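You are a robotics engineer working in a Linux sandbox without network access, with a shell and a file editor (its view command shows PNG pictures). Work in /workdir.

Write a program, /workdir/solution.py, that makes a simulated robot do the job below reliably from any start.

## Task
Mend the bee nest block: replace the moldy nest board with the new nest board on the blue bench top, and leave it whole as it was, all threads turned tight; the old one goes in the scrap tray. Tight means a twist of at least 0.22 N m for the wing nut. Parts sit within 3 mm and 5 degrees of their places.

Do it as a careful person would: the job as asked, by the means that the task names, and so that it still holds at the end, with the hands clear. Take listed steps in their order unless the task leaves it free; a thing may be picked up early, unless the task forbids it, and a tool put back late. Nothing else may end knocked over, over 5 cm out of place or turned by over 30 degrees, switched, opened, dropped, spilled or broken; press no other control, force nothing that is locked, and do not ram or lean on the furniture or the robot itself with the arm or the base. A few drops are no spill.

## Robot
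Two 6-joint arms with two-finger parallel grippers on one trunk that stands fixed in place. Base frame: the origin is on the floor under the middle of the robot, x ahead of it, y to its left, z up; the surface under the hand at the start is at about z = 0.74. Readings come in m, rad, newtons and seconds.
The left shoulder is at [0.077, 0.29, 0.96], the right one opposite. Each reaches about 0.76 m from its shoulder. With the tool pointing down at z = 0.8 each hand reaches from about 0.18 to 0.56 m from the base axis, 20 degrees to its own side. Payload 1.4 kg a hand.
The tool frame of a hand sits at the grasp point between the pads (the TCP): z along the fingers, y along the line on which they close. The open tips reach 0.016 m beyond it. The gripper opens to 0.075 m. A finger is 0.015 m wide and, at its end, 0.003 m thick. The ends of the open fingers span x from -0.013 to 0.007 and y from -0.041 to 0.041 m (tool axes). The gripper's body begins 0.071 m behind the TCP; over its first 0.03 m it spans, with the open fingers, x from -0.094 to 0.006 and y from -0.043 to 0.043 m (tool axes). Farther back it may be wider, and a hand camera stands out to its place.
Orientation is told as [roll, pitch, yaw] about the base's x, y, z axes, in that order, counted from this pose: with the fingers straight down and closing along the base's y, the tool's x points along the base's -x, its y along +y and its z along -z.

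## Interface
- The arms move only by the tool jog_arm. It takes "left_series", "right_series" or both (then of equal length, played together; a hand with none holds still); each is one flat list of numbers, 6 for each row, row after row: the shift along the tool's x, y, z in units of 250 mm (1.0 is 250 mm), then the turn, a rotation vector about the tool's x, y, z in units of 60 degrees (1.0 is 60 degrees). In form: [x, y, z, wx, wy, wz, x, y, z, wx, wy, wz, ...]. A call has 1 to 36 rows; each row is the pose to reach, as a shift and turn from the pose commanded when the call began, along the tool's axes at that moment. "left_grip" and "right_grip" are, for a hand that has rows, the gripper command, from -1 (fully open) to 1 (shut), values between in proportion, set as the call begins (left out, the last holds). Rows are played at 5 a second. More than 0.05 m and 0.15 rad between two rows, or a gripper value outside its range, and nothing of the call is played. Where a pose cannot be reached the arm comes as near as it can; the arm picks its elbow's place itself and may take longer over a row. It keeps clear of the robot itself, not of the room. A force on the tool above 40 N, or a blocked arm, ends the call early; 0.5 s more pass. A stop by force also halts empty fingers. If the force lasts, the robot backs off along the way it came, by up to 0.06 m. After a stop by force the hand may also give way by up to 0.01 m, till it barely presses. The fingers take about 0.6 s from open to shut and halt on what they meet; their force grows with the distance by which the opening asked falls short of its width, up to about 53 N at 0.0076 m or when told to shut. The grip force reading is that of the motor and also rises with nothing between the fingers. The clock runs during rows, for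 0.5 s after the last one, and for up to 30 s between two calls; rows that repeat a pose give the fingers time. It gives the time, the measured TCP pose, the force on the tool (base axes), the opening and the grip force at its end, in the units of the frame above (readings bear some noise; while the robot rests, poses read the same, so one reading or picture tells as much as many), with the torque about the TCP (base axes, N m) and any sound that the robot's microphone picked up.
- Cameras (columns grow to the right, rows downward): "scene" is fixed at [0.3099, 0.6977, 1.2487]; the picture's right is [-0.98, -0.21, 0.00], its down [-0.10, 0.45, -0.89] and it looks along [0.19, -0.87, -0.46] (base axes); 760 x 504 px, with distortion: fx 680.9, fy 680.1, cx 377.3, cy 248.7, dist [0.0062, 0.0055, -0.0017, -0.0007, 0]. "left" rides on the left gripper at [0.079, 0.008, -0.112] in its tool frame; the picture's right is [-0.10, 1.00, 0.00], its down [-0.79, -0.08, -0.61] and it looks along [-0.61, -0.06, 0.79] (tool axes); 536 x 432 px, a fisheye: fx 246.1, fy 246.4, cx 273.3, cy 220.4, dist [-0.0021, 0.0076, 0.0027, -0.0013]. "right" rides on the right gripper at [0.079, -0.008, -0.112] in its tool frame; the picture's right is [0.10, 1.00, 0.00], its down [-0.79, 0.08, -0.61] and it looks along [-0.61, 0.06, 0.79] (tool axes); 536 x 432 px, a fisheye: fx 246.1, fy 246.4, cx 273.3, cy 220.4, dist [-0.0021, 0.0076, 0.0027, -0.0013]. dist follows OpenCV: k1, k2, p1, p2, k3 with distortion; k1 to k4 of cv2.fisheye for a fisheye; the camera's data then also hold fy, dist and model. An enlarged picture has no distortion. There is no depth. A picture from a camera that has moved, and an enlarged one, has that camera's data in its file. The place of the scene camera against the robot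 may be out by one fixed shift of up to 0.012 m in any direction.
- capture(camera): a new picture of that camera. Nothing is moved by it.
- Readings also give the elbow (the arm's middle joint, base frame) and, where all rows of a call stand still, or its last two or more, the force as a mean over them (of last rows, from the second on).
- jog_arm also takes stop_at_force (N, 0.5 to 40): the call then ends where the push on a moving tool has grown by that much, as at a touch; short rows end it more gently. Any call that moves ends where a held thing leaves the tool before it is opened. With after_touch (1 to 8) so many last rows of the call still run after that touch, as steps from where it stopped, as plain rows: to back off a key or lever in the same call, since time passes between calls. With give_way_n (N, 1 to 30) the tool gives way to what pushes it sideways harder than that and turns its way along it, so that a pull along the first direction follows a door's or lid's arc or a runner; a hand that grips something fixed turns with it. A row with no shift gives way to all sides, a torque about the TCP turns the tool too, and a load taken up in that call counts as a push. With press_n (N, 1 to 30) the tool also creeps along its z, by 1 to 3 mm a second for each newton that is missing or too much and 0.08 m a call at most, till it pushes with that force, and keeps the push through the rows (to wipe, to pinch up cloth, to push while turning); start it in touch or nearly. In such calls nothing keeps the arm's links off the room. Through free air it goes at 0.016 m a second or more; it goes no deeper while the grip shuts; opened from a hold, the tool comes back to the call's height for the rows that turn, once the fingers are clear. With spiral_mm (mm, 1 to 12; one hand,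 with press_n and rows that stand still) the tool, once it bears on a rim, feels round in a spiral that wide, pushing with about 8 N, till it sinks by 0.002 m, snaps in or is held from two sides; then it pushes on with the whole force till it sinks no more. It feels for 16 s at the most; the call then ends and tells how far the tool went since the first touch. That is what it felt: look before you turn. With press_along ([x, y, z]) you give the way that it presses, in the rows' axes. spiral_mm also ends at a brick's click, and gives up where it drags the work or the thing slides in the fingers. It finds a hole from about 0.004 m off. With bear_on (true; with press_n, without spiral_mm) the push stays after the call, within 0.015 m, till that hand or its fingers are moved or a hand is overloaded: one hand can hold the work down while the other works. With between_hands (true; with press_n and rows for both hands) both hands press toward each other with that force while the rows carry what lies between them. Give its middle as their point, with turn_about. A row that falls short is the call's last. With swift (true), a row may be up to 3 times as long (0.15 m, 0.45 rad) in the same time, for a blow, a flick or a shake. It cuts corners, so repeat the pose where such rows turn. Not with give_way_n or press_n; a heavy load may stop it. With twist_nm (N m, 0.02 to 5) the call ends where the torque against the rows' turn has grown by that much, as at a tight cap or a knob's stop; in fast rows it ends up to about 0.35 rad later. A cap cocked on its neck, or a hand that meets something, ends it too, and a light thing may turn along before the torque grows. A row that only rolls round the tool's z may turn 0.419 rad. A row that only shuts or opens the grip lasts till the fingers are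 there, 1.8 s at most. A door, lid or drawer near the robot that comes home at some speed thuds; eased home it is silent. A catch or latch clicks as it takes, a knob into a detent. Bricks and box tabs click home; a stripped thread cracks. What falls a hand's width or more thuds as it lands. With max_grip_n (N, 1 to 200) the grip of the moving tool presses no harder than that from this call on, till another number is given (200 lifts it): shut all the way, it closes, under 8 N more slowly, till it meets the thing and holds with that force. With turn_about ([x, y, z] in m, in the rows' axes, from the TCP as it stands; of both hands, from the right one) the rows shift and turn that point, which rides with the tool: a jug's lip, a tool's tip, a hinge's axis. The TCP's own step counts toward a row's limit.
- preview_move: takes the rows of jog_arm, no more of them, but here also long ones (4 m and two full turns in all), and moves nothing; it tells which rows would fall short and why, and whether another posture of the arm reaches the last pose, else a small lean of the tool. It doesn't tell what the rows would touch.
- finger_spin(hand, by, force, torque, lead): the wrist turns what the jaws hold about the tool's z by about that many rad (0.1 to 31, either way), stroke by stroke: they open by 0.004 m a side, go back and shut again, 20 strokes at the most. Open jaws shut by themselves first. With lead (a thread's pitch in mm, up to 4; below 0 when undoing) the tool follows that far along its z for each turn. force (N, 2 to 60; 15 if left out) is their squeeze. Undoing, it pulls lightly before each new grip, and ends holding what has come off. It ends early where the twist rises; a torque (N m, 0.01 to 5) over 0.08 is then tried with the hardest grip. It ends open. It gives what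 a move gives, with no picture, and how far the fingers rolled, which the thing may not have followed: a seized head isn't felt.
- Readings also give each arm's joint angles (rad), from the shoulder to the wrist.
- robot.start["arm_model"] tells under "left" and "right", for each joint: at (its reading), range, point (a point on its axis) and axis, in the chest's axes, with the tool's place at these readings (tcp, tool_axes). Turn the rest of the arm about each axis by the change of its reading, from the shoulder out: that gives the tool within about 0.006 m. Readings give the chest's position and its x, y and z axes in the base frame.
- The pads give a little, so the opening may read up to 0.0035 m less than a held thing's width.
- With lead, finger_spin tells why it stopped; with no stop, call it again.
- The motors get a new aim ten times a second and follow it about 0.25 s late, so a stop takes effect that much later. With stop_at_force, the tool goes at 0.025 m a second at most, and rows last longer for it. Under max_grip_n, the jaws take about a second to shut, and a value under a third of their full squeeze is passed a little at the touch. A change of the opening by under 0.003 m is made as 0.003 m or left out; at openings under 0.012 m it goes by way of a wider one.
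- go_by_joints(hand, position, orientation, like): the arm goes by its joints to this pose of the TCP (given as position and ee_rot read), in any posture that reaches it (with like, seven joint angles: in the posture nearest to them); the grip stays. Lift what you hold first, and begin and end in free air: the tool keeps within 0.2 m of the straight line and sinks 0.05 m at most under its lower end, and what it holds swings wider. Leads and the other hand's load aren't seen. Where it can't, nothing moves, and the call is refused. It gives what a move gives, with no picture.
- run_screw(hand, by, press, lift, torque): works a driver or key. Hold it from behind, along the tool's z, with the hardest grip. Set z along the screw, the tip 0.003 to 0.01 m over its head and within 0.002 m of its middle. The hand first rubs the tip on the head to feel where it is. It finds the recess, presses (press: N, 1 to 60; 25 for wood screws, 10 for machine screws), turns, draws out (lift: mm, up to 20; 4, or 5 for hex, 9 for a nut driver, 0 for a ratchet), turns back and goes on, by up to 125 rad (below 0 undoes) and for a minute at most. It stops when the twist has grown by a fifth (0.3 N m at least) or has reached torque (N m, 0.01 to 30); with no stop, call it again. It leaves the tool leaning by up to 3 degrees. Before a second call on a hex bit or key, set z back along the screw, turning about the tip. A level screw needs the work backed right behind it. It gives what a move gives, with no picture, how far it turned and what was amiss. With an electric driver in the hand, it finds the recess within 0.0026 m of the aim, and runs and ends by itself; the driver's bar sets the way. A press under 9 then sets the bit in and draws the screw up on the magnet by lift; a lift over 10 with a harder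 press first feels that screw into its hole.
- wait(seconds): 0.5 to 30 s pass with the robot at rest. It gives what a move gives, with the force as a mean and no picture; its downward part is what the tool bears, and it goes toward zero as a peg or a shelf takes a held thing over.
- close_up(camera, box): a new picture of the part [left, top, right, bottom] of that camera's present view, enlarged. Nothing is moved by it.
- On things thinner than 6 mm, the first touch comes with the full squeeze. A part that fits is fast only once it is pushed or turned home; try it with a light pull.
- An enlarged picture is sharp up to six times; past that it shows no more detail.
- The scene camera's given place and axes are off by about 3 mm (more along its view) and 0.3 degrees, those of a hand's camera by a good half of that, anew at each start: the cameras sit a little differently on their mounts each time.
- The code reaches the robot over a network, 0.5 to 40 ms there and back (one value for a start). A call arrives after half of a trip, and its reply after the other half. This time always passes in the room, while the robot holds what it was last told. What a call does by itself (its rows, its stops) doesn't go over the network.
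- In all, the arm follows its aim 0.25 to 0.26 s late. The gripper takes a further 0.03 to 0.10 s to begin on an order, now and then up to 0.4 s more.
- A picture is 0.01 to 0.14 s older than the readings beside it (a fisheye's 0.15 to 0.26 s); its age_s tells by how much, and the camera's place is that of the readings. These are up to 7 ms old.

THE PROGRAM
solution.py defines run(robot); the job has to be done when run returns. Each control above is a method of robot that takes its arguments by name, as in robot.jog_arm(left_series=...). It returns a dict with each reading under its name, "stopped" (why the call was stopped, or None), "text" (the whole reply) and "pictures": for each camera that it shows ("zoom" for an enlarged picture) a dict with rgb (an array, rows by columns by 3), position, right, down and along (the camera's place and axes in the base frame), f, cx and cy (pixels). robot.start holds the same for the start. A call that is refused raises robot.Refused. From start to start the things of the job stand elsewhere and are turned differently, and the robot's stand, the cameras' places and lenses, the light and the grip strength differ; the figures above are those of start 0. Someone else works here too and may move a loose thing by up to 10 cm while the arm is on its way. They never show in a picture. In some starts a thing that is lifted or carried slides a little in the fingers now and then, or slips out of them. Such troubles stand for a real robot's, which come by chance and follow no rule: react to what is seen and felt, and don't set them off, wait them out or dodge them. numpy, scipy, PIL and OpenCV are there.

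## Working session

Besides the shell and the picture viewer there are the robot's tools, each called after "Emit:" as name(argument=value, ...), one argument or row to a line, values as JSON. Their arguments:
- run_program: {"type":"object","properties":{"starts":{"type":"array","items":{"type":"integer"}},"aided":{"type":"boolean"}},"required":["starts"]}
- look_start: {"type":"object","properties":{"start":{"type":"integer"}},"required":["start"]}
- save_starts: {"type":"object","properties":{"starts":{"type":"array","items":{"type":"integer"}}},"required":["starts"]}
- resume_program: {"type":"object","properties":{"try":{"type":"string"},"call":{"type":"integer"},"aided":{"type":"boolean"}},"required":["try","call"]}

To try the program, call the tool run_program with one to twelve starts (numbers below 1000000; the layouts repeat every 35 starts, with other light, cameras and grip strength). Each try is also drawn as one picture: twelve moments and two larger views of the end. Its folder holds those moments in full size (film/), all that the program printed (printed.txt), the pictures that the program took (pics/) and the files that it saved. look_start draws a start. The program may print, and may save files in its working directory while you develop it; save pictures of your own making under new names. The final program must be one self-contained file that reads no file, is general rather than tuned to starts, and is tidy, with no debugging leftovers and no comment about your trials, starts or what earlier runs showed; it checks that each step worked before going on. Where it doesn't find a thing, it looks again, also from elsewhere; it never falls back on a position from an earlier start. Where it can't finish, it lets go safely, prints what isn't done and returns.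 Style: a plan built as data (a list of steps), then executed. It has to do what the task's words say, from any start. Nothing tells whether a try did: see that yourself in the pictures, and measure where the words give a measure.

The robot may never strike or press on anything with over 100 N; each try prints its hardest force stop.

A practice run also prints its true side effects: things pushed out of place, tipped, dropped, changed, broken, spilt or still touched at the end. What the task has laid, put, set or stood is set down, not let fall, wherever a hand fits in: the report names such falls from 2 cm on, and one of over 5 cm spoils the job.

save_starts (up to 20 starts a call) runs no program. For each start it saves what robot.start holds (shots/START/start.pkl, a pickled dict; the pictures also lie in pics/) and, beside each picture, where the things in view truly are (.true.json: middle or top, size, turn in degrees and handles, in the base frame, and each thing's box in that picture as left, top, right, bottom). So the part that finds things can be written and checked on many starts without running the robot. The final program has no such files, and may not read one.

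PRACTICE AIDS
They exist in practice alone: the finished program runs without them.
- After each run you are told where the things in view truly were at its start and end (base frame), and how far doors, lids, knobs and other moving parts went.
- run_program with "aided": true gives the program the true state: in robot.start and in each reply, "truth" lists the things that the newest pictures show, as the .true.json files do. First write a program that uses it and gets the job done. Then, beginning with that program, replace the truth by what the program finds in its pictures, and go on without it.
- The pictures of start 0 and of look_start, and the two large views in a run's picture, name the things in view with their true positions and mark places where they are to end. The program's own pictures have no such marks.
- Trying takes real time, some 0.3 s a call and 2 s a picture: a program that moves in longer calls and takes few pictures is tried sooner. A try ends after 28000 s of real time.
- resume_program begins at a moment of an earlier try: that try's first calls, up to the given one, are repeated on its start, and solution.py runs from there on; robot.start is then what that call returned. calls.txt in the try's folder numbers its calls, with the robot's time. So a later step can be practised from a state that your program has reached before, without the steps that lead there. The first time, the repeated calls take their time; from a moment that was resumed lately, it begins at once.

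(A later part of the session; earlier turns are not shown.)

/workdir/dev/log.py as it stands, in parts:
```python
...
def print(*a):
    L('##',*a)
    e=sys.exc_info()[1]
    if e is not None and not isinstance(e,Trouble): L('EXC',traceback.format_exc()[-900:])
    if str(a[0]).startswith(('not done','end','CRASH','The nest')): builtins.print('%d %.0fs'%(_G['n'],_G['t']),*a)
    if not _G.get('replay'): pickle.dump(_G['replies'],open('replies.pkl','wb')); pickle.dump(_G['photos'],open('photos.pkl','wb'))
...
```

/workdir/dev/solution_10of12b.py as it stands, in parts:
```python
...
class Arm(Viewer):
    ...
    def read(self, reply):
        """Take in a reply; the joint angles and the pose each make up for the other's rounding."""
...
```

```bash
cd /workdir/dev; cat src/f_scene.py; cat st.py; cat mk.py
```

```text
# ---------------------------------------------------------------- the things, and looking at them

LAYERS = ("board", "roof")
QUALITY = {"foot": 0.55, "board": 0.56, "roof": 0.56, "tray": 0.56, "nut": 0.45, "toppled": 0.42}
LENIENT, CONVINCING = 0.66, 0.6
VAGUENESS = {"nut": np.array([0.3, 0.3, 5, 100, 100, 30]) * MM, "toppled": np.array([1, 1, 3, 300, 400, 60]) * MM,
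             "tray": six(4 * MM, 0.02), "askew": np.array([1, 1, 4, 40, 40, 10]) * MM}
LEEWAY = {"nut": (0, 0, 0.25), "toppled": (0.15, 0.25, 0.15), "askew": (0.03, 0.02, 0.01)}
WIDE = np.array([10 * MM, 10 * MM, 8 * MM, 0.04, 0.04, 0.08])
AS_IT_IS = [np.eye(4)]
ANY_TURN = [level(0, 0, 0, yaw * DEG) for yaw in range(0, 180, 20)]
SLIGHT_TURNS = [level(0, 0, 0, yaw * DEG) for yaw in (0, -10, 10)]
LEANING = [pose((0, 0, 10 * MM), np.array(tilt) * way * DEG) for tilt in ((14, 0, 0), (28, 0, 0), (0, 10, 0))
           for way in (-1, 1)]


class Place:
    """Where on the bench something of this length stands: x, y and yaw, as entries of the belief."""

    def __init__(self, belief, T, length=FOOT[0]):
        self.belief, self.length = belief, length
        self.index = belief.add(np.zeros(3), np.zeros(3))
        self.move(T)

    def pose(self, entries=None):
        x, y, yaw = self.belief.mean[self.index] if entries is None else entries
        return level(x, y, BENCH_Z, yaw)

    def move(self, T):
        self.belief.mean[self.index] = [*T[:2, 3], yaw_of(T)]

    def loosen(self, doubt):
        self.belief.loosen(self.index, [doubt, doubt, 2 * doubt / self.length])


class Thing:
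    """A thing at an offset from its base, which is a place or the arm that holds it.

    `seat` is its pose in the whole block and `seen` the pose in which it showed last; `missing` tells that it
    has yet to be seen where it is thought to be. A nut that lies on its side is of the kind "toppled".
    """

    def __init__(self, name, kind, seat=None):
        self.name, self.kind, self.seat, self.hue = name, kind, seat, HUES.get(kind)
        self.base, self.offset, self.missing, self.seen = None, np.eye(4), True, None

    @property
    def size(self):
        return SIZES[self.kind]

    def manner(self):
        """Its kind, or that it rests at a slant."""
        return "askew" if tilt_of(self.offset) > 1 * DEG else self.kind

    def pose(self):
        return self.base.pose() @ self.offset

    def corners(self):
        return carry(self.pose(), box(self.size))

    def attach(self, base, offset):
        self.base, self.offset, self.missing = base, offset, False

    def is_under(self, points):
        return (np.abs(carry(inv(self.pose()), points)[:, :2]) < self.size[:2] / 2).all()


class Scene:
    """The things of the job, and what the cameras tell of them."""

    def __init__(self, robot):
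        self.belief = Belief()
        self.arms = [Arm(robot, side, self.belief) for side in ("left", "right")]
        self.onlooker = Onlooker(robot, self.belief)
        self.block = Place(self.belief, np.eye(4))
        self.foot = Thing("the block", "foot", np.eye(4))
        self.layers = [Thing(f"nest board {k + 1}", "board", level(0, 0, FOOT[2] + k * BOARD[2], 0))
                       for k in range(BOARD_COUNT)]
        self.layers.append(Thing("the roof", "roof", level(0, 0, SEAT - ROOF[2], 0)))
        self.nuts = [Thing(f"wing nut {k + 1}", "nut", level(x, 0, SEAT, 90 * DEG))
                     for k, x in enumerate((ROD_X, -ROD_X))]
        self.new, self.tray = Thing("the new nest board", "board"), Thing("the scrap tray", "tray")
        self.things = [self.foot, *self.layers, *self.nuts, self.new, self.tray]
        for part in (self.foot, *self.layers, *self.nuts):
            part.attach(self.block, part.seat)
        self.foot.missing, self.map, self.vain_searches = True, None, 0

    def known(self):
        return [thing for thing in self.things if not thing.missing]

    def lost(self):
        return [thing for thing in self.things if thing.missing]

    def standing(self):
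        return [thing for thing in self.known() if isinstance(thing.base, Place)]

    def held(self, arm):
        return next((thing for thing in self.things if thing.base is arm), None)

    def stack(self):
        """The layers that are on the rods, from the bottom up."""
        layers = [thing for thing in self.known() if thing.base is self.block and thing.kind in LAYERS]
        return sorted(layers, key=lambda layer: layer.offset[2, 3])

    def height_of(self, part):
        return part.pose()[2, 3] - BENCH_Z

    def is_at_rest(self, part):
        return part.base is not self.block and part.base not in self.arms and part.manner() == part.kind

    def is_on_bench(self, part):
        return self.is_at_rest(part) and self.height_of(part) < 2 * MM

    def fallen(self, part, T):
        """The pose in which a part rests straight below a pose."""
        floors = [other.pose()[2, 3] + (TRAY_FLOOR if other is self.tray else other.size[2])
                  for other in self.standing()
                  if other is not part and other not in self.nuts and other.is_under(T[None, :3, 3])]
        return level(*T[:2, 3], max(floors, default=BENCH_Z), yaw_of(T))

    def put(self, thing, T, doubt):
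        """Note that a thing stands by itself at about this pose."""
        place = self.block if thing is self.foot else Place(self.belief, T, thing.size[0])
        place.move(T)
        place.loosen(doubt)
        thing.attach(place, inv(place.pose()) @ T)

    def is_over_rods(self, part):
        return np.linalg.norm((inv(self.block.pose()) @ part.pose() - part.seat)[:2, 3]) < 10 * MM

    def lose(self, part):
        """Note that a part has left the fingers, and is to be looked for below them."""
        if self.is_over_rods(part) and part.kind != "toppled":
            part.attach(self.block, inv(self.block.pose()) @ part.pose())
        else:
            self.put(part, self.fallen(part, part.pose()), 10 * MM)
        part.missing = True

    def shape_of(self, thing):
        """A thing's shape and the things that it stands for. The block is blank where a slipped layer may be."""
        shape, stack = SHAPES[thing.kind], self.stack() if thing is self.foot else []
        if stack:
            shape += SHAPES[stack[-1].kind].at(stack[-1].offset)
        if len(stack) > 1:
            shape += cuboid(BOARD * [1, 1, len(stack) - 1]).at(stack[0].seat)
        for part in self.lost() if stack else []:
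            if part.base is self.block and part.kind in LAYERS:
                on_stack = raised(stack[-1].offset, stack[-1].size[2] - 1 * MM)
                shape += solid(np.vstack(carry(np.array([part.offset, on_stack]), box(part.size)))).blank(1 * MM)
        return shape, [thing, *stack]

    def fit(self, viewer, thing, T, spread, picture=None, stances=AS_IT_IS, demand=1.0):
        """A thing's pose in the camera's frame, from about T; None if the picture does not show it there."""
        shape, members = self.shape_of(thing)
        others = [BULK[other.kind].at(other.pose()) for other in self.known()
                  if other not in members and not (other.base is self.block and self.foot.missing)]
        hands = [hand_shape(arm.opening).at(arm.pose()) for arm in self.arms]
        cover = total(others).blank(0.4 * MM) + total(hands).blank(0.8 * MM)
        if picture is None:
            points = (shape.at(T) + cover).seen_from(viewer.camera()[:3, 3])[:, 0]
            if viewer.sees(points).sum() < FEWEST_MARKS:
                return None
            picture = viewer.photo(np.vstack([points + 2 * spread[:3] * way for way in (-1, 1)]))
        fits = [fit_shape(picture, shape + cover.at(inv(G)), inv(viewer.camera()) @ G, spread) for G in T @ stances]
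        best = max(filter(None, fits), key=lambda fit: fit.quality, default=None)
        return best if best and best.quality > demand * QUALITY[thing.kind] else None

    def mismatch(self, viewer, thing, seen):
        """The entries of the belief that decide where a standing thing shows, and how they miss the pose seen."""
        return (np.append(viewer.errors, thing.base.index),
                lambda x: as_six(inv(viewer.camera(x[:-3]) @ seen) @ thing.base.pose(x[-3:]) @ thing.offset))

    def learn(self, viewer, thing, fit):
        """Correct a standing thing's place, and the viewer's errors, by a fit; False if the two disagree."""
        thing.seen = viewer.camera() @ fit.pose
        same_way = np.cos(yaw_of(thing.seen) - yaw_of(thing.pose())) > 0
        noise = 2 * fit.covariance + np.diag(VAGUENESS.get(thing.manner(), six(0.25 * MM, 0.001)) ** 2)
        return self.belief.update(*self.mismatch(viewer, thing, turned(fit.pose, 0 if same_way else np.pi)), noise)

    def locate(self, viewer, thing, doubt, picture=None, demand=1.0):
        """Look for a standing thing near its known place, from which it may have moved by `doubt`."""
        thing.base.loosen(doubt)
        index, miss = self.mismatch(viewer, thing, inv(viewer.camera()) @ thing.pose())
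        _, _, covariance = self.belief.linearise(index, miss, self.belief.mean[index])
        spread = np.minimum(np.sqrt(np.diag(covariance)) + six(0.6 * MM, 0.002), WIDE)
        spread[3:] = np.maximum(spread[3:], LEEWAY.get(thing.manner(), 0))
        fit = self.fit(viewer, thing, thing.pose(), spread, picture, demand=demand)
        return fit is not None and self.learn(viewer, thing, fit)

    def look(self, arm, thing, doubt=1 * MM, picture=None):
        """Measure a standing thing; a second try allows for more, in its place and in the arm's errors."""
        if self.locate(arm, thing, doubt, picture):
            return
        self.belief.loosen(arm.bend, np.full(6, 2 * BEND))
        if not self.locate(arm, thing, 6 * MM, demand=LENIENT):
            thing.missing = True
            raise Trouble(f"{thing.name} is not where it was")

    def likely_poses(self, thing, view):
        """Where a view suggests that a thing stands, and where it was last thought to be."""
        others = [other for other in self.standing() if other not in (thing, self.tray)
                  and not (other.base is self.block and (thing is self.foot or self.foot.missing))]
        cover = total(solid(other.corners()) for other in others).blank(4 * MM)
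        faces = [(thing, 0)]
        if thing is self.foot:
            faces = [(top, top.offset[2, 3]) for top in self.stack()[-1:]] + faces
        elif thing.base and self.height_of(thing) > 10 * MM:
            faces.append((thing, self.fallen(thing, thing.pose())[2, 3] - BENCH_Z))
        near = thing.pose() if self.map else None
        maps = [(face, view.plane(floor + face.size[2] / 2, cover)) for face, floor in faces]
        if thing in self.nuts:
            ledge = gap_to_box(GRID + 10 * MM * UP, self.block.pose(), FOOT) < 0
            maps.append((thing, view.patch(ledge, FOOT[2] + 6 * MM, cover)))
        poses = [candidates(tone, face.size, face.hue, near) for face, tone in maps]
        if self.map:
            poses = [[T for T in some if distance(T, near) < 0.25 and self.map.gap(T[None, :3, 3]) > 0]
                     for some in poses]
        poses = [T for some in poses for T in some[:3]]
        if self.map or not thing.missing:
            poses.insert(0 if self.map else 1, thing.pose())
        return poses if thing in (self.foot, self.tray) else [self.fallen(thing, T) for T in poses]

    def spot(self, arm, thing, view):
        """Look for a standing thing all over a view; a part may have fallen, and lie on its side or at a slant.

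        Much looks a little like a nut, so a doubtful one counts only after whole searches have shown no better.
        """
        ways, least = [(thing.kind, SLIGHT_TURNS, WIDE)], 0
        if thing in self.nuts:
            least = CONVINCING - 0.05 * self.vain_searches
            ways = [("nut", ANY_TURN, np.array([4, 4, 2, 10, 10, 150]) * MM),
                    ("toppled", both_ways(np.array(ANY_TURN)), np.array([4, 4, 2, 150, 250, 150]) * MM)]
        elif self.map and thing.kind in LAYERS:
            ways.append((thing.kind, LEANING, WIDE * [1, 1, 1, 2, 1.5, 1]))
        doubtful = []
        for T, (kind, stances, spread) in itertools.product(self.likely_poses(thing, view), ways):
            thing.kind = kind
            fit = self.fit(arm, thing, T, spread, stances=stances)
            if fit and least < fit.quality < CONVINCING:
                doubtful.append((fit, kind, T[2, 3]))
            elif fit and fit.quality >= CONVINCING and self.adopt(arm, thing, fit, kind, T[2, 3]):
                return True
        return any(self.adopt(arm, thing, *find) for find in sorted(doubtful, key=lambda find: -find[0].quality))

    def is_taken(self, T):
        """Whether a layer is known to lie at about this pose already; they all look alike."""
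        core = carry(T, 0.4 * footprint(BOARD) + [0, 0, BOARD[2] / 2])
        return any(gap_to_box(core, other.pose(), other.size).min() < 0
                   for other in self.standing() if other.kind in LAYERS)

    def adopt(self, arm, thing, fit, kind, floor):
        """Take it that a fit shows a thing that rests at this height, unless the two disagree."""
        before, thing.kind = (thing.base, thing.offset, thing.missing), kind
        if thing.missing:
            found = arm.camera() @ fit.pose
            if thing.base and thing.kind != "toppled" and np.cos(yaw_of(found) - yaw_of(thing.pose())) < 0:
                found = turned(found, np.pi)
            if thing.kind in LAYERS and self.is_taken(found):
                return False
            askew = self.map and thing.kind in LAYERS and tilt_of(found) > 4 * DEG
            self.put(thing, found if askew else level(*found[:2, 3], floor, yaw_of(found)), 50 * MM)
        if self.learn(arm, thing, fit):
            arm.calibrated |= thing is self.foot
            return True
        thing.base, thing.offset, thing.missing = before
        if thing is self.foot and (thing.missing or not arm.calibrated):
            self.belief.loosen(arm.offsets, np.full(6, 0.01))
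        return False

    def spot_on_rods(self, arm, part):
        """Look for a part that was lost over the rods, at every height at which it can have stayed or jammed."""
        top, nut = [self.foot, *self.stack()][-1], part in self.nuts
        if nut:
            part.kind = "nut"
        lowest, yaw = top.offset[2, 3] + top.size[2], yaw_of(part.offset)
        spread = np.array([1.5, 1.5, 3, 10, 20, 150] if nut else [1.5, 1.5, 3, 15, 60, 10]) * MM
        fits = [self.fit(arm, part, self.block.pose() @ level(part.seat[0, 3], 0, height, yaw), spread,
                         stances=ANY_TURN if nut else AS_IT_IS)
                for height in np.arange(lowest, ROD_TOP + 5 * MM, 9 * MM)]
        for fit in sorted(filter(None, fits), key=lambda fit: -fit.quality):
            found = inv(self.block.pose()) @ arm.camera() @ fit.pose
            if found[2, 3] > lowest - 4 * MM:
                stuck = found[2, 3] > lowest + 3 * MM
                upright = level(part.seat[0, 3], 0, found[2, 3] if stuck else lowest, yaw_of(found))
                part.attach(self.block, found if stuck and not nut else upright)
                return True
        return False

    def look_round(self, arm):
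        """Look for the block and for all that is missing; gives the picture and the motors' angles."""
        shot = arm.photo(), arm.motors
        if not arm.fingers_found:
            arm.fingers_found = arm.find_fingers()
        self.spot(arm, self.foot, arm.view(*shot))
        for thing in self.lost():
            if thing is not self.foot and not (thing.base is self.block and self.spot_on_rods(arm, thing)):
                self.spot(arm, thing, arm.view(*shot))
        return shot

    def in_fingers(self, part):
        return abs(part.base.opening - part.size[1]) < 5 * MM

    def check_grip(self, part):
        if not self.in_fingers(part):
            raise Trouble(f"{part.name} is not in the fingers")

    def gauge_held(self, part):
        """Measure how a part sits in the fingers."""
        self.check_grip(part)
        if part.kind == "toppled":
            return
        arm = part.base
        close = np.array([2.5 * MM, 0.6 * MM, 2 * MM, 0.012, 0.04, 0.15 if part.kind == "nut" else 0.01])
        fit = (self.fit(arm, part, part.pose(), close)
               or self.fit(arm, part, part.pose(), close * [4, 1, 3, 1, 5, 2], demand=LENIENT))
        if fit is None:
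            raise Trouble(f"cannot make out {part.name} in the fingers")
        part.offset = inv(arm.pose()) @ arm.camera() @ fit.pose

    def gauge_nut(self, arm, nut, search=False):
        """Measure the block, and the turn and the height of a nut on its rod."""
        picture = arm.photo(carry(nut.pose(), corners((-0.04, -0.04, -0.005), (0.04, 0.04, 0.02))))
        self.look(arm, self.foot, picture=picture)
        spread = np.array([0.5 * MM, 0.5 * MM, 1.5 * MM, 0.003, 0.003, 0.15])
        fit = (not search and self.fit(arm, nut, nut.pose(), spread, picture)
               or self.fit(arm, nut, nut.pose(), spread, picture, ANY_TURN, LENIENT))
        if fit is None:
            nut.missing = True
            raise Trouble(f"cannot make out {nut.name} on its rod")
        found = inv(self.block.pose()) @ arm.camera() @ fit.pose
        nut.offset = level(nut.seat[0, 3], 0, found[2, 3], yaw_of(found))

    def shades(self, arm):
        """How bright the side of each nest board in the block is."""
        picture = arm.photo(carry(self.block.pose(), box(np.append(ROOF[:2], SEAT))))
        seen = inv(arm.camera()) @ self.block.pose()
        side = np.sign(inv(seen)[1, 3]) * BOARD[1] / 2
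        face = lattice(np.linspace(-0.06, 0.06, 30), [side], np.linspace(4, 11, 4) * MM).reshape(-1, 3)
        pixels = [picture.project(carry(seen @ board.seat, face)) for board in self.layers[:-1]]
        return np.median(tones(picture.colours(np.array(pixels))).sum(2), axis=1)

    def clearance(self, points, ignore=None):
        """How far points are from all that stands on the bench, but for what stands at one place."""
        gaps = [gap_to_box(points, np.eye(4), ROBOT_STAND)] + ([self.map.gap(points)] if self.map else [])
        gaps += [np.linalg.norm(points[..., :2] - arm.chain.points[0, :2], axis=-1) - 0.07 for arm in self.arms]
        for thing in self.things:
            if isinstance(thing.base, Place) and not (ignore and distance(thing.base.pose(), ignore.pose()) < 25 * MM):
                gaps.append(gap_to_box(points, thing.pose(), thing.size))
                if thing is self.foot:
                    gaps.append(gap_to_box(points, thing.pose(), np.array([2 * ROD_X + 8 * MM, 20 * MM, ROD_TOP])))
        return np.min(gaps, 0)
from lib import *
import sys
def state(k):
    s=pickle.load(open(f'/workdir/dev/states/{k}.pkl','rb'))
    class R: start=s['start']
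    j=Job(R()); j.map=Map.__new__(Map); j.map.__dict__.update(s['map'])
    j.put(j.foot,s['block'],0); j.put(j.new,s['new'],0); j.put(j.tray,s['tray'],0)
    for a,o in zip(j.arms,s['offsets']): j.belief.mean[a.offsets]=o
    j.new.seat=j.layers[2].seat; j.home.move(j.block.pose()); j.block.move(j.best_work_pose())
    return j
def sample(j,rng,nut):
    B=j.block.pose()
    while True:
        p=np.array([rng.choice([-1,1])*ROD_X,0])+rng.normal(0,.07,2)
        T=j.fallen(nut,B@level(*p,.2,rng.uniform(-np.pi,np.pi)))
        pts=carry(T,[[0,0,.008],[0,.012,.008],[0,-.012,.008]])
        c=j.clearance(pts,nut.base).min()
        if T[2,3]<BENCH_Z+.001 and (c<.004 or on_grid(j.map.room,pts).min()<=0): continue
        where='bench' if T[2,3]<BENCH_Z+.001 else 'roof' if T[2,3]>BENCH_Z+.1 else 'ledge' if j.foot.is_under(T[None,:3,3]) else 'tray' if j.tray.is_under(T[None,:3,3]) else 'board'
        if where=='ledge' and min(gap_to_box(pts,B,np.append(BOARD[:2],.2)))<.004: continue
        if where=='tray' and not j.tray.is_under(carry(T,box(NUT[[2,0,1]]*1.2))): continue
        if where=='roof' and (abs(p[1])>.022 or abs(p[0])>.072 or np.hypot(abs(p[0])-ROD_X,p[1])<.014): continue
        return T,where,p
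#!/usr/bin/env python3
# mk.py [extra files...] -> solution.py
import glob,sys
s=''.join(open(f).read() for f in sorted(glob.glob('/workdir/dev/src/*.py')))
for f in sys.argv[1:]: s+='\n'+open(f).read()
compile(s,'solution.py','exec'); open('/workdir/solution.py','w').write(s); print(len(s.splitlines()),'lines')
```

```bash
cd /workdir/dev; sed -n 685,715p ../runs/043_start224/calls.txt | cut -c1-260; cat x10.py; ls; ls ../runs/043_start224
```

```text
685 1145.2 s jog_arm
686 1148.8 s jog_arm
687 1148.8 s close_up
688 1150.2 s jog_arm
689 1151.5 s jog_arm
690 1155.9 s jog_arm
691 1157.2 s jog_arm
692 1160.7 s jog_arm
693 1160.7 s close_up
694 1162.2 s jog_arm
695 1163.5 s jog_arm
696 1170.3 s jog_arm
697 1171.0 s go_by_joints
698 1172.4 s jog_arm
699 1174.1 s jog_arm
700 1174.1 s close_up
701 1174.2 s close_up
702 1175.3 s jog_arm
703 1177.7 s jog_arm
704 1178.6 s jog_arm
705 1178.6 s capture
706 1179.2 s close_up
707 1179.6 s close_up
708 1183.6 s jog_arm
709 1183.7 s close_up
710 1183.8 s close_up
711 1186.6 s jog_arm
712 1189.5 s jog_arm
713 1189.5 s close_up
714 1191.0 s jog_arm
715 1192.3 s jog_arm
# ---- practice only: push the new board / the roof out of reach, and let layers slip on the rods
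_S={'rng':None,'done':set()}
_glide=Hands.glide
def _slipping(s,part,height):
    up=height>s.height_of(part); key=(part.name,up)
    if part.kind in LAYERS and key not in _S['done']:
        _S['done'].add(key)
        if _S['rng'].random()<(.75 if up else .4):
            h=s.height_of(part); mid=h+(height-h)*_S['rng'].uniform(.1,.9)
            _glide(s,part,mid); L('SLIP',part.name,'at %.0f'%(s.height_of(part)*1e3)); part.base.grip(.07); raise Trouble('slip')
    _glide(s,part,height)
Hands.glide=_slipping
def _push_out(job,layer):
    if ('out',layer.name) in _S['done']: return
    _S['done'].add(('out',layer.name))
    here=layer.pose(); shifts=lattice(np.arange(-7,8),np.arange(-7,8),[0]).reshape(-1,3)*20*MM
    ways=carry(here,footprint(layer.size)+[0,0,8*MM])+np.linspace(0,shifts,6)[:,:,None]
    room=np.minimum(job.clearance(ways,layer.base),on_grid(job.map.room,ways)).min(-1)
    goals=np.array([pose(sh)@here for sh in shifts[(room>4*MM).all(0)]])
    touches=np.array([hand_over(level(0,0,layer.size[2]+10*MM,yaw*DEG),lean*DEG) for lean in (9,22,32) for yaw in (90,-90,65,-65,115,-115,40,-40,140,-140)])
    e=job.ease(layer,goals)+_S['rng'].normal(0,.05,len(goals)); best=np.argsort(e)[:15]
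    m=job.merit(np.array([here,*goals[best]]),touches,layer.base,0); m=np.minimum(m[...,:1],m[...,1:]).clip(None,.4)-.3*e[best]
    a,g,t=np.unravel_index(m.argmax(),m.shape)
    job.best_drag=lambda l:(job.arms[a],touches[g],goals[best[t]])
    try: job.drag(layer)
    finally: del job.best_drag
def _dragged(s,r,x,layer):
    builtins.print('drag',layer.name,_fmt(x),'to',_fmt(_S['goal']),'got',_fmt(layer.pose()),'ease %.2f'%s.ease(layer,layer.pose()[None])[0],_true(layer))
_co=Hands.drag
def _drag(s,layer):
    f=s.best_drag; r=f(layer); _S['goal']=r[2]; had='best_drag' in s.__dict__
    s.best_drag=lambda l:r
    L(' drag plan',r[0].side,_fmt(r[1]),_fmt(r[2]))
    try: _co(s,layer)
    finally:
        if not had: del s.best_drag
Hands.drag=_drag
_wrap(Hands,'drag',_dragged,lambda s,l:l.pose())
def _run(robot):
    job=Job(robot); _S['rng']=np.random.default_rng(int(robot.start['left_position'][0]*1e6))
    if not execute(job,first_steps(job)): return
    plan=[]
    for step in repair_steps(job):
        if step[0].startswith('screw'): break
        if step[1]==job.put_on and step[2] in (job.new,job.layers[-1]) and (step[2] is job.new or job.is_on_bench): plan.append(('push out',lambda l:job.is_on_bench(l) and _push_out(job,l),step[2]))
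        plan.append(step)
    execute(job,plan); execute(job,last_steps(job))
a.py
an1.py
an2.py
an3.py
an4.py
an5.py
an6.py
an7.py
an8.py
an9.py
b1.py
b2.py
b3.py
b3_0.txt
b3_1.txt
c1.py
c2.py
c3.py
c4.py
c5.py
c6.py
chk.py
d1.txt
dump.py
e1.py
e2.py
e3.py
e38.py
e39.py
e4.py
e40.py
e5.py
e6.py
ed.py
err.pkl
kin.py
lib.py
log.py
m.png
m0.png
m12.png
m24.png
mk.py
mm.py
mont.py
n1.py
n2.py
n3.py
n4.py
n5.py
n6.py
n7.py
o0.txt
p1.py
plot.py
q1.py
q2.py
q3.py
r1.py
r2.py
r3.py
r4.py
r5.py
r6.py
r7.py
rep.py
s1.py
s2.py
scene_tiles.png
sh.py
solution_10of12.py
solution_10of12b.py
solution_12of12.py
solution_35of36.py
solution_v10.py
src
src_bak1
src_bak10
src_bak2
src_bak3
src_bak4
src_bak5
src_bak6
src_bak7
src_bak8
src_bak9
st.py
states
t1.py
t187.py
t2.py
t3.py
t4.py
t5.py
t6.py
t_scene.py
tab.py
v.png
vis0.py
x1.py
x10.py
x11.py
x2.py
x3.py
x4.py
x5.py
x6.py
x7.py
x8.py
x9.py
xlib.py
calls.txt
film
film.png
pics
printed.txt
solution.py
```

```bash
cd /workdir/dev; cat sh.py; ls ../runs/043_start224/pics | grep png | sed -n '1,3p;250,300p' | tr '\n' ' '; cat src/d_arm.py
```

```text
import sys; from lib import *
d=sys.argv[1]; F=[]
for n in sys.argv[3:]:
    a,*b=n.split('-'); 
    for k in range(int(a),int(b[0] if b else a)+1): F+=glob.glob(f'/workdir/runs/{d}/pics/{k:03d}_*.png')
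sheet([cv2.imread(f) for f in F],int(sys.argv[2]),H=int(1500/int(sys.argv[2])),labels=[os.path.basename(f) for f in F])
000_left.png 000_right.png 000_scene.png 
# ---------------------------------------------------------------- what is known, and how well

class Belief:
    """A Kalman filter over the errors of both arms and the places of the things."""

    def __init__(self):
        self.mean = np.zeros(0)
        self.covariance = np.zeros((0, 0))

    def add(self, mean, sigma):
        self.mean = np.append(self.mean, mean)
        self.covariance = linalg.block_diag(self.covariance, np.diag(np.square(sigma)))
        return np.arange(len(self.mean) - len(mean), len(self.mean))

    def copy(self, source, target):
        """Make some entries a copy of others, so that later news about the arms corrects both."""
        order = np.arange(len(self.mean))
        order[target] = source
        self.mean, self.covariance = self.mean[order], self.covariance[np.ix_(order, order)]

    def loosen(self, index, sigma):
        self.covariance[index, index] += np.square(sigma)

    def fade(self, index, keep, sigma):
        """Keep only a share of what is known about these entries."""
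        self.mean[index] *= keep
        self.covariance[index] *= keep[:, None]
        self.covariance[:, index] *= keep
        self.loosen(index, sigma * np.sqrt(1 - keep ** 2))

    def linearise(self, index, function, x):
        """A function of some entries at x: its value, its slope and its covariance."""
        value = function(x)
        slope = np.transpose([function(x + 1e-6 * axis) - value for axis in np.eye(len(x))]) / 1e-6
        return value, slope, slope @ self.covariance[np.ix_(index, index)] @ slope.T

    def update(self, index, residual, noise):
        """Draw residual(entries) toward zero, unless that would be too great a surprise."""
        mean = self.mean
        for _ in range(3):
            miss, slope, spread = self.linearise(index, residual, mean[index])
            news = slope @ (mean - self.mean)[index] - miss
            gain = self.covariance[:, index] @ slope.T @ inv(spread + noise)
            mean = self.mean + gain @ news
        if news @ inv(spread + noise) @ news > 45:
            return False
        self.mean = mean
        self.covariance = self.covariance - gain @ (spread + noise) @ gain.T
        return True


# ---------------------------------------------------------------- moving an arm

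FRICTION = np.array([5, 13.5, 7.5, 6, 7, 6]) * 1e-3
SAG = np.array([0, 0, -3, 0, 0, 0]) * 1e-3
PLAY = np.array([2.7, 1.5, 1.3, 1.2, 1.7, 1.1]) * 1e-3
BEND, WOBBLE = 2.5e-3, 1.3e-3
STIFFNESS = np.array([80, 80, 80, 10, 10, 10])
FAST, STEADY, SLOW, CREEP = 36 * MM, 22 * MM, 8 * MM, 3 * MM
BLOCKED = 8 * MM
TOUCH, UP = np.zeros(3), np.array([0, 0, 1.0])


def eased(rows):
    """Shares of a path, one for each row, that start and end gently."""
    count = int(np.ceil(rows)) + 2
    k = np.arange(1, count + 1)
    pace = np.minimum(np.minimum(k, k[::-1]), 3)
    return np.cumsum(pace) / pace.sum()


def strides(poses):
    """The lengths of the steps between poses; a turn counts as it shows a sixth of a metre away."""
    steps = twist(poses[:-1], poses[1:]).reshape(-1, 2, 3)
    return (np.linalg.norm(steps, axis=2) / [1, 6]).max(1)


class Arm(Viewer):
    """An arm, moved by true poses: its joints' offsets, play and friction are learnt and allowed for."""

    def __init__(self, robot, side, belief):
        super().__init__(robot, side, belief)
        self.side, self.sign = side, 1 if side == "left" else -1
        self.chain = Chain(robot.start, side)
        self.offsets = belief.add(np.zeros(6), np.full(6, 0.03))
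        self.bend = belief.add(np.zeros(6), np.full(6, BEND))
        self.wobble = belief.add(np.zeros(6), np.full(6, WOBBLE))
        self.play = belief.add(PLAY, 0.3 * PLAY)
        self.mount = belief.add(np.zeros(6), six(2 * MM, 0.003))
        self.errors = np.concatenate([self.offsets, self.bend, self.wobble, self.play, self.mount])
        self.friction, self.sag, self.lag = FRICTION.copy(), SAG.copy(), np.zeros(6)
        self.motors, self.command = self.chain.at, None
        self.fingers_found = self.calibrated = False
        self.read(robot.start)
        self.first_pose = self.chain.forward(self.motors)
        self.told_mount = inv(self.first_pose) @ self.whole_view.told_pose

    def read(self, reply):
        """Take in a reply; the joint angles and the pose each make up for the other's rounding."""
        turn = Rotation.from_euler("xyz", reply[self.side + "_ee_rot"]).as_matrix() @ TOOL_DOWN
        told = pose(reply[self.side + "_position"], turn)
        angles = np.delete(reply[self.side + "_joint angles"], 2)
        self.pass_through(self.chain.approach(angles, told, six(0.18 * MM, 7e-4), np.full(6, 6e-4)))
        self.opening = reply[self.side + "_width"]
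        self.twist = reply[self.side + "_wrist_torque"][2]

    def pass_through(self, motors):
        """Each link trails its motor within the gear's play, and grows less well known as it turns."""
        gone = motors - self.motors
        self.lag = np.clip(self.lag + gone / PLAY, -1, 1)
        self.belief.fade(self.bend, np.exp(-np.abs(gone) / 0.8), BEND)
        self.belief.fade(self.wobble, np.exp(-np.abs(gone) / 0.02), WOBBLE)
        self.motors = motors

    def joints(self, errors=None):
        errors = self.belief.mean[self.errors] if errors is None else errors
        offsets, bend, wobble, play, _ = errors.reshape(5, 6)
        return self.motors + offsets + bend + wobble - play * self.lag

    def pose(self):
        return self.chain.forward(self.joints())

    def camera(self, errors=None):
        errors = self.belief.mean[self.errors] if errors is None else errors
        return self.chain.forward(self.joints(errors)) @ self.told_mount @ nudge(errors[-6:])

    def slack(self, poses):
        return self.chain.slack(self.chain.inverse(poses), self.belief.mean[self.offsets])

    def view(self, picture, motors):
        """A whole picture that was taken at these motor angles, placed by all that is known of the arm by now."""
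        tool = self.chain.forward(motors + self.belief.mean[self.offsets])
        return View(picture, tool @ self.told_mount @ nudge(self.belief.mean[self.mount]),
                    hand_shape(FULL_OPENING).blank(2 * MM).at(tool))

    def find_fingers(self):
        """Learn from the open fingers' outline how the camera sits on the hand."""
        picture = self.photo(carry(self.pose(), corners((-0.03, -0.06, -0.04), (0.008, 0.06, 0.016))), 4)
        outline = fingertip_outline(1) + fingertip_outline(-1)
        fit = fit_shape(picture, outline, inv(self.told_mount), six(2 * MM, 0.003))
        return fit is not None and fit.quality > 0.5 and self.belief.update(
            self.mount, lambda x: as_six(inv(self.told_mount @ nudge(x) @ fit.pose)),
            fit.covariance + np.diag(six(0.3 * MM, 0.003) ** 2))

    def anchor(self):
        """Make the pose that is read the commanded one."""
        motors = np.clip(self.motors, *(self.chain.range + [[0.003], [-0.003]]))
        T = self.chain.forward(motors)
        turn = Rotation.from_matrix(T[:3, :3] @ TOOL_DOWN).as_euler("xyz")
        self.read(self.robot.go_by_joints(hand=self.side, position=T[:3, 3].tolist(), orientation=turn.tolist(),
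                                          like=np.insert(motors, 2, 0).tolist()))
        self.command = motors

    def send(self, commands, via=(), **options):
        """Play joint commands as rows of jog_arm; False if they ended at the twist that was asked for."""
        for first in range(0, len(commands), 36):
            if self.command is None:
                self.anchor()
            batch = np.clip(commands[first:first + 36], *(self.chain.range + [[0.003], [-0.003]]))
            rows = as_six(inv(self.chain.forward(self.command)) @ self.chain.forward(batch))
            for before, row in zip(rows[:, 3:], rows[1:, 3:]):
                if before @ row < -4:
                    row -= 2 * np.pi * unit(row)
            steps = np.linalg.norm(np.diff(rows, axis=0, prepend=0).reshape(-1, 2, 3), axis=2)
            swift = {"swift": True} if (steps > [0.049, 0.147]).any() else {}
            series = (rows / six(0.25, 60 * DEG)).ravel().tolist()
            reply = self.robot.jog_arm(**{self.side + "_series": series}, **swift, **options)
            self.command = batch[-1]
            if reply["stopped"] or "out of reach" in reply["text"]:
                self.read(reply)
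                self.command = None
                if "torque" in (reply["stopped"] or "") and "twist_nm" in options:
                    return False
                raise Trouble(f"the {self.side} arm stopped short: {reply['stopped'] or 'out of reach'}")
        for motors in via:
            self.pass_through(motors)
        self.read(reply)
        return True

    def ways(self, path):
        """The direction in which each joint runs at each posture of a path; 0 for one that stays."""
        ways, farthest, since = np.zeros_like(path), self.joints(), np.zeros(6, int)
        for k, posture in enumerate(path):
            for j, gone in enumerate(posture - farthest):
                onward, clear = gone * ways[k, j] > 0, abs(gone) > 1e-3
                if clear and not onward:
                    ways[since[j]:, j] = np.sign(gone)
                if clear or onward:
                    farthest[j], since[j] = posture[j], k + 1
        return ways

    def follow(self, path, rest=2, push=None, **options):
        """Run through true postures.

        In contact, `push` is the force (base axes) to press with beyond what the path itself causes.
        """
        if np.isnan(path).any():
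            raise Trouble(f"the {self.side} arm cannot reach there")
        path = np.vstack([path] + [path[-1]] * rest)
        ways, before = self.ways(path), self.motors
        motors = before + path - self.joints() + (ways - self.lag) * np.abs(ways) * self.belief.mean[self.play]
        commands = motors + self.sag + ways * self.friction
        if push is not None:
            commands += np.einsum("nij,i->nj", self.chain.jacobian(path)[:, :3], push) / STIFFNESS
        if not self.send(commands, motors[:-2 - rest], **options):
            return False
        if push is None:
            short = np.clip(motors[-1] - self.motors, -0.008, 0.008) * (np.abs(self.motors - before) > 0.003)
            self.sag += 0.13 * short
            self.friction = np.clip(self.friction + 0.13 * short * ways[-1], 0.4 * FRICTION, 1.6 * FRICTION)
        return True

    def line(self, goal, pace=SLOW, **options):
        """Move the tool straight to a pose."""
        start = self.pose()
        way = as_six(inv(start) @ goal)
        shares = eased(strides(np.array([start, goal]))[0] / pace)
        return self.follow(self.chain.inverse([start @ nudge(way * share) for share in shares]), **options)

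    def run_along(self, trail, pace, **options):
        """Move along a close sequence of postures."""
        gone = np.append(0, np.cumsum(strides(self.chain.forward(trail)) + 1e-9))
        marks = eased(gone[-1] / pace) * gone[-1]
        return self.follow(np.transpose([np.interp(marks, gone, angles) for angles in trail.T]), **options)

    def settle(self, goal, tolerance, **options):
        """Move on toward a pose, asking a little less each time; False if something keeps the tool from it."""
        for k in range(6):
            if distance(self.pose(), goal) < tolerance * (1 + 0.25 * k):
                break
            self.line(goal, **options)
            if distance(self.pose(), goal) > BLOCKED:
                return False
        return distance(self.pose(), goal) < 3 * tolerance

    def relax(self):
        """Stay here, with no push left in the joints."""
        self.send(np.array([self.motors + self.sag] * 2))

    def grip(self, opening):
        self.send(np.array([self.motors + self.sag] * 4), **{self.side + "_grip": 1 - 2 * opening / FULL_OPENING})

    def dipped(self, depth):
        """The posture with the tool lowered by the shoulder alone, which is the truest way down."""
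        q = self.joints()
        q[1] -= depth / self.chain.jacobian(q)[2, 1]
        return q

    def dip(self, depth):
        self.follow(np.linspace(self.joints(), self.dipped(depth), 4)[1:], push=TOUCH)
```

```bash
cd /workdir/dev; cat log.py; cat chk.py; grep -n "PITCH\|BLOCK_WEIGHT\|THREAD_LENGTH\|^SEAT\|^ROD_\|^FOOT\|^ROOF\|^NUT\|^BOARD" src/*.py | head -20; ls ../runs | tail -60 | tr '\n' ' '; cat ../runs/043_start224/pics/*scene*.json | head -30
```

```text
# ---- development logging (never part of the final program)
import sys, pickle, time, traceback, builtins
np.set_printoptions(precision=1,suppress=True,linewidth=220)
_G={'photos':[],'t':0.0,'n':0,'replies':[],'f':None,'truth':{},'t0':time.time(),'job':None}
def L(*a):
    if _G['f'] is None: _G['f']=open(_G.get('logname','log.txt'),'w')
    builtins.print('%4d %6.1f'%(_G['n'],_G['t']),*a,file=_G['f'],flush=True)
def print(*a):
    L('##',*a)
    e=sys.exc_info()[1]
    if e is not None and not isinstance(e,Trouble): L('EXC',traceback.format_exc()[-900:])
    if str(a[0]).startswith(('not done','end','CRASH','The nest')): builtins.print('%d %.0fs'%(_G['n'],_G['t']),*a)
    if not _G.get('replay'): pickle.dump(_G['replies'],open('replies.pkl','wb')); pickle.dump(_G['photos'],open('photos.pkl','wb'))
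class _Rec:
    def __init__(s,r): s.r=r; s.Refused=r.Refused; s.start=r.start; _G['replies'].append(('start',{},r.start))
    def __getattr__(s,name):
        def call(**k):
            try: rep=getattr(s.r,name)(**k)
            except s.r.Refused as e:
                _G['replies'].append((name,k,str(e))); L('REFUSED',name,e); raise
            _G['n']+=1; _G['t']=rep.get('t',_G['t'])
            slim={a:b for a,b in rep.items() if a!='pictures'}
            slim['pictures']={c:{**{a:b for a,b in p.items() if a!='rgb'},'sum':int(np.asarray(p['rgb'],np.int64).sum())} for c,p in rep.get('pictures',{}).items()}
            _G['replies'].append((name,k,slim))
            if rep.get('truth'): _G['truth']=rep['truth']
            if rep.get('stopped'): L('STOP',rep['stopped'][:150])
            for l in rep.get('text','').split('\n'):
                if any(w in l for w in('sound','hear','thud','click','crack')): L('SOUND',l[:150])
            return rep
        return call
def _fmt(T): return '(%.1f %.1f %.1f | %.1f t%.1f)'%(*(T[:3,3]*1e3),yaw_of(T)/DEG,tilt_of(T)/DEG)
def _true(thing):
    key={'foot':'foot','board':'nest board','roof':'roof','nut':'wing nut','toppled':'wing nut','tray':'scrap tray'}[thing.kind]
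    if thing.base is None: return ''
    c=carry(thing.pose(),[[0,0,(ROD_TOP if thing.kind=='foot' else thing.size[2])/2]])[0]
    T=[t for t in _G['truth'] if key in t['name'] and 'centre' in t]
    if not T: return ''
    t=min(T,key=lambda t:np.linalg.norm(t['centre']-c))
    return 'TRUE d%s yaw %.0f tilt %s'%((t['centre']-c)*1e3,wrap((t['yaw']+(0 if thing.kind=='nut' else 90))*DEG-yaw_of(thing.pose()),np.pi)/DEG,t['tilt'])
def _wrap(cls,name,after=None,before=None):
    f=getattr(cls,name)
    def g(s,*a,**k):
        x=before(s,*a,**k) if before else None
        r=f(s,*a,**k)
        if after: after(s,r,x,*a,**k)
        return r
    setattr(cls,name,g)
_fs=fit_shape
def fit_shape(picture,shape,guess,spread):
    r=_fs(picture,shape,guess,spread); _G.setdefault('fits',[]).append((r,picture,shape,guess)); return r
def _fit_after(s,r,x,arm,thing,T,spread,*a,**k):
    F=[f for f in _G['fits'] if f[0]]; b=max(F,key=lambda f:f[0].quality,default=None)
    L('   fit',thing.name+'~'*(thing.kind=='toppled'),arm.name[0],*(('q %.2f'%b[0].quality,'d',as_six(inv(b[3])@b[0].pose)*1e3,'sd',np.sqrt(np.diag(b[0].covariance))*1e3) if b else ['none']),'' if r else 'FAILED')
    if 'hook' in _G: _G['hook'](s,arm,thing,T,spread,b,r)
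_wrap(Scene,'fit',_fit_after,lambda s,*a,**k:_G.__setitem__('fits',[]))
_wrap(Scene,'learn',lambda s,r,x,arm,thing,fit:L('   learn',_fmt(thing.pose()),_true(thing),'' if r else 'REJECTED'))
_wrap(Scene,'gauge_held',lambda s,r,x,p,*a:L('  held',p.name,'moved',as_six(inv(x)@p.offset)*1e3,'w %.1f'%(p.base.opening*1e3),_fmt(p.pose()),_true(p)),lambda s,p,*a:p.offset)
_wrap(Scene,'gauge_nut',lambda s,r,x,arm,n,**k:L('  nut rise %.2f'%((n.offset[2,3]-SEAT)*1e3),'yaw %.0f'%(yaw_of(n.pose())/DEG),_true(n)))
_wrap(Scene,'shades',lambda s,r,x,arm:L('shades',np.round(r*100)))
_wrap(Arm,'find_fingers',lambda s,r,x:L('fingers',s.side,r,s.belief.mean[s.mount]*1e3))
_wrap(Arm,'line',lambda s,r,x,goal,*a,**k:L('    line',s.side[0],'go',x,'err',twist(goal,s.pose())*1e3),lambda s,goal,*a,**k:twist(s.pose(),goal)[:3]*1e3)
_wrap(Arm,'dip',lambda s,r,x,d:L('    dip %.1f went'%(d*1e3),twist(x,s.pose())*1e3),lambda s,d:s.pose())
_wrap(Arm,'grip',lambda s,r,x,o:L('    grip %.0f -> %.1f'%(o*1e3,s.opening*1e3),'F',_G['replies'][-1][2].get(s.side+'_gripper_force'),'moved',twist(x,s.pose())*1e3),lambda s,o:s.pose())
_wrap(Hands,'travel',lambda s,r,x,arm,goal:L('  travel',arm.side[0],_fmt(arm.pose()),'err',twist(goal,arm.pose())*1e3))
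def _lu(s,r,x,p,aim):
    arm=p.base; land=inv(s.block.pose())@arm.chain.forward(arm.dipped(r))@p.offset
    L('  line_up calls',_G['n']-x,'drop %.1f'%(r*1e3),'aim',aim*1e3,'landing',_fmt(land))
_wrap(Hands,'line_up',_lu,lambda s,*a:_G['n'])
_wrap(Planner,'best_transfer',lambda s,r,x,p,*a,**k:L(' transfer',p.name,'%.2f'%r[0],*((r[1].side,'grasp',_fmt(r[2]),_fmt(r[3])) if r[1] else ())))
_wrap(Planner,'best_spot',lambda s,r,x,p,*a,**k:L(' spot',p.name,'%.2f'%r[0],r[1].side,'grasp',_fmt(r[2]),_fmt(r[3])))
_wrap(Planner,'best_pinch',lambda s,r,x,n:L(' pinch',n.name,'%.2f'%r[0],r[1].side,'grasp',_fmt(r[2]),_fmt(n.pose())))
_wrap(Planner,'best_work_pose',lambda s,r,x,*a:L(' work pose',_fmt(s.block.pose()),_fmt(r),'%.2f'%s.work_merit(r)))
_wrap(Wrench,'turn',lambda s,r,x,h,pace,push,**k:L('  turn %.0f -> %.0f'%(x/DEG,s.heading()/DEG),'push',push,'T %.2f'%s.arm.twist,'w %.1f'%(s.arm.opening*1e3),'err',twist(s.tool(s.heading(),s.rise()),s.arm.pose())*1e3,'' if r else 'TWIST'),lambda s,*a,**k:s.heading())
_wrap(Wrench,'comes_free',lambda s,r,x:L('  free?',r,'%.1f'%((s.arm.pose()[2,3]-x)*1e3)),lambda s:s.arm.pose()[2,3])
def _photo(s,r,x,*a,**k):
    j=_G['job']; _G['photos'].append(dict(k=len(_G['replies'])-1,side=s.name,camera=s.camera(),tool=s.pose(),opening=s.opening,whole=not a,things={t.name:(t.kind,t.pose(),t.base is j.block,t.base in j.arms) for t in j.known()}))
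_wrap(Arm,'photo',_photo)
_wrap(Scene,'spot',lambda s,r,x,arm,t,v:L(' spot?',t.name,arm.side,r,_fmt(t.pose()) if r else '',_true(t) if r else ''))
_wrap(Scene,'spot_on_rods',lambda s,r,x,arm,t:L(' on rods?',t.name,r,_fmt(t.pose()),_true(t)))
_wrap(Scene,'lose',lambda s,r,x,t:L(' lose',t.name,_fmt(x),'->',_fmt(t.pose()),'block' if t.base is s.block else ''),lambda s,t:t.pose())
_wrap(Job,'__init__',lambda s,r,x,robot:_G.__setitem__('job',s))
_run=run
def run(robot):
    try: _run(_Rec(robot))
    except Exception:
        print('CRASH',traceback.format_exc()[-700:])
    print('end real %.0f s'%(time.time()-_G['t0']))
import sys,re,glob
for d in sorted(glob.glob('/workdir/runs/%s_*'%sys.argv[1])):
    t=open(d+'/printed.txt').read().splitlines()
    tr=[l[:150] for l in t if not l.startswith('done')]
    print(d.split('/')[-1],'|',' // '.join(tr[:6]),'...' if len(tr)>6 else '')
src/a_geom.py:15:FOOT = np.array([190, 100, 22]) * MM
src/a_geom.py:16:BOARD = np.array([150, 58, 15]) * MM
src/a_geom.py:17:ROOF = np.array([160, 58, 16]) * MM
src/a_geom.py:19:NUT = np.array([34, 13, 19]) * MM
src/a_geom.py:22:BOARD_COUNT = 5
src/a_geom.py:25:ROD_X = 58 * MM
src/a_geom.py:26:ROD_TOP = 129 * MM
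src/a_geom.py:28:SEAT = FOOT[2] + BOARD_COUNT * BOARD[2] + ROOF[2]
src/a_geom.py:33:PITCH = 1 * MM
src/a_geom.py:34:THREAD_LENGTH = 6 * MM
src/a_geom.py:36:BLOCK_WEIGHT = 5.0
src/h_hands.py:267:        lift, weight = bolted * 5 * MM, bolted * BLOCK_WEIGHT * UP
src/h_hands.py:356:        done = self.sweep(heading, pace, PITCH, rest=1, push=push * UP, **options)
src/h_hands.py:358:        self.nut.offset = turned(raised(self.nut.offset, PITCH * turn / (2 * np.pi)), turn)
src/h_hands.py:376:            held, last = inv(self.arm.pose()) @ self.nut.pose(), self.rise() > THREAD_LENGTH - 0.7 * MM
src/h_hands.py:388:        self.hands.thread(self.nut, self.nut_at(QUARTER, 0), SEAT + THREAD_LENGTH)
src/h_hands.py:390:        self.nut.attach(self.hands.block, level(self.nut.seat[0, 3], 0, SEAT + THREAD_LENGTH, turn))
src/h_hands.py:399:                self.turn(-QUARTER, 0.2, -2.5 * (self.rise() > THREAD_LENGTH - 1.2 * MM), twist_nm=0.2)
035_start206 035_start207 035_start208 035_start209 035_start210 036_start0 036_start11 036_start13 036_start14 036_start2 036_start202 036_start205 036_start26 036_start6 037_start15 037_start16 037_start202 037_start205 037_start22 037_start8 038_start15 038_start22 038_start8 039_start15 039_start22 039_start8 040_start15 040_start16 040_start202 040_start205 040_start22 040_start8 041_start16 041_start22 041_start30 041_start9 042_start211 042_start212 042_start213 042_start214 042_start215 042_start216 042_start217 042_start218 042_start219 042_start220 042_start221 042_start222 043_start223 043_start224 043_start225 043_start226 043_start227 043_start228 043_start229 043_start230 043_start231 043_start232 043_start233 043_start234 {"position": [0.1602, 0.8177, 1.0954], "right": [-0.9096, -0.4154, 0.0], "down": [-0.1082, 0.2369, -0.9655], "along":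 [0.4011, -0.8782, -0.2605], "f": 614.0, "cx": 377.3, "cy": 248.7, "fy": 613.3, "dist": [0.0062, 0.0055, -0.0017, -0.0007, 0], "model": "radial", "age_s": 0.037}
```

```bash
cd /workdir/dev; df -h /workdir | tail -1; cat > an10.py <<'E'
import glob,re,numpy as np
rows=[]
for f in sorted(glob.glob('/workdir/runs/03[0-5]_*/log.txt')):
    L=open(f).read().splitlines(); yaw=None
    for i,l in enumerate(L):
        m=re.search(r'learn \(\S+ \S+ 740\.\d \| (\S+) ',l)
        if m and 'fit the block' in L[i-1]: yaw=float(m[1])
        m=re.search(r'turn (\S+) -> (\S+) push (\S+) T (\S+) .*TWIST',l)
        if m and float(m[3])>-7:
            nxt=next((float(re.search(r'\| (\S+) ',L[k])[1]) for k in range(i,min(i+60,len(L))) if ' learn ' in L[k] and 'fit the block' in L[k-1] and 'REJ' not in L[k]),np.nan)
            rise=next((float(re.search(r'rise (\S+)',L[k])[1]) for k in range(i,0,-1) if 'nut rise' in L[k]),np.nan)
            rows.append((f.split('/')[-2],m[1],m[2],m[3],m[4],rise,round(nxt-yaw,1)))
print(len(rows))
d=np.array([r[-1] for r in rows]); print(np.nanpercentile(np.abs(d),[50,75,90,95,99,100]))
for r in sorted(rows,key=lambda r:-abs(r[-1]))[:25]: print(r)
import collections; print(collections.Counter(r[3] for r in rows))
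print(np.percentile([abs(float(r[4])) for r in rows],[5,25,50,75,95]))
E
python3 an10.py
```

```text
/dev/vda        252G   18G   64G  22% /
4
[0.1   0.125 0.17  0.185 0.197 0.2  ]
('032_start187', '90', '28', '-6', '0.01', 0.2, 0.2)
('032_start187', '90', '1', '-6', '0.00', 0.33, -0.1)
('032_start197', '90', '45', '-6', '-0.01', 0.36, 0.1)
('032_start197', '90', '8', '-6', '-0.06', -0.05, -0.1)
Counter({'-6': 4})
[0.0015 0.0075 0.01   0.0225 0.0525]
```

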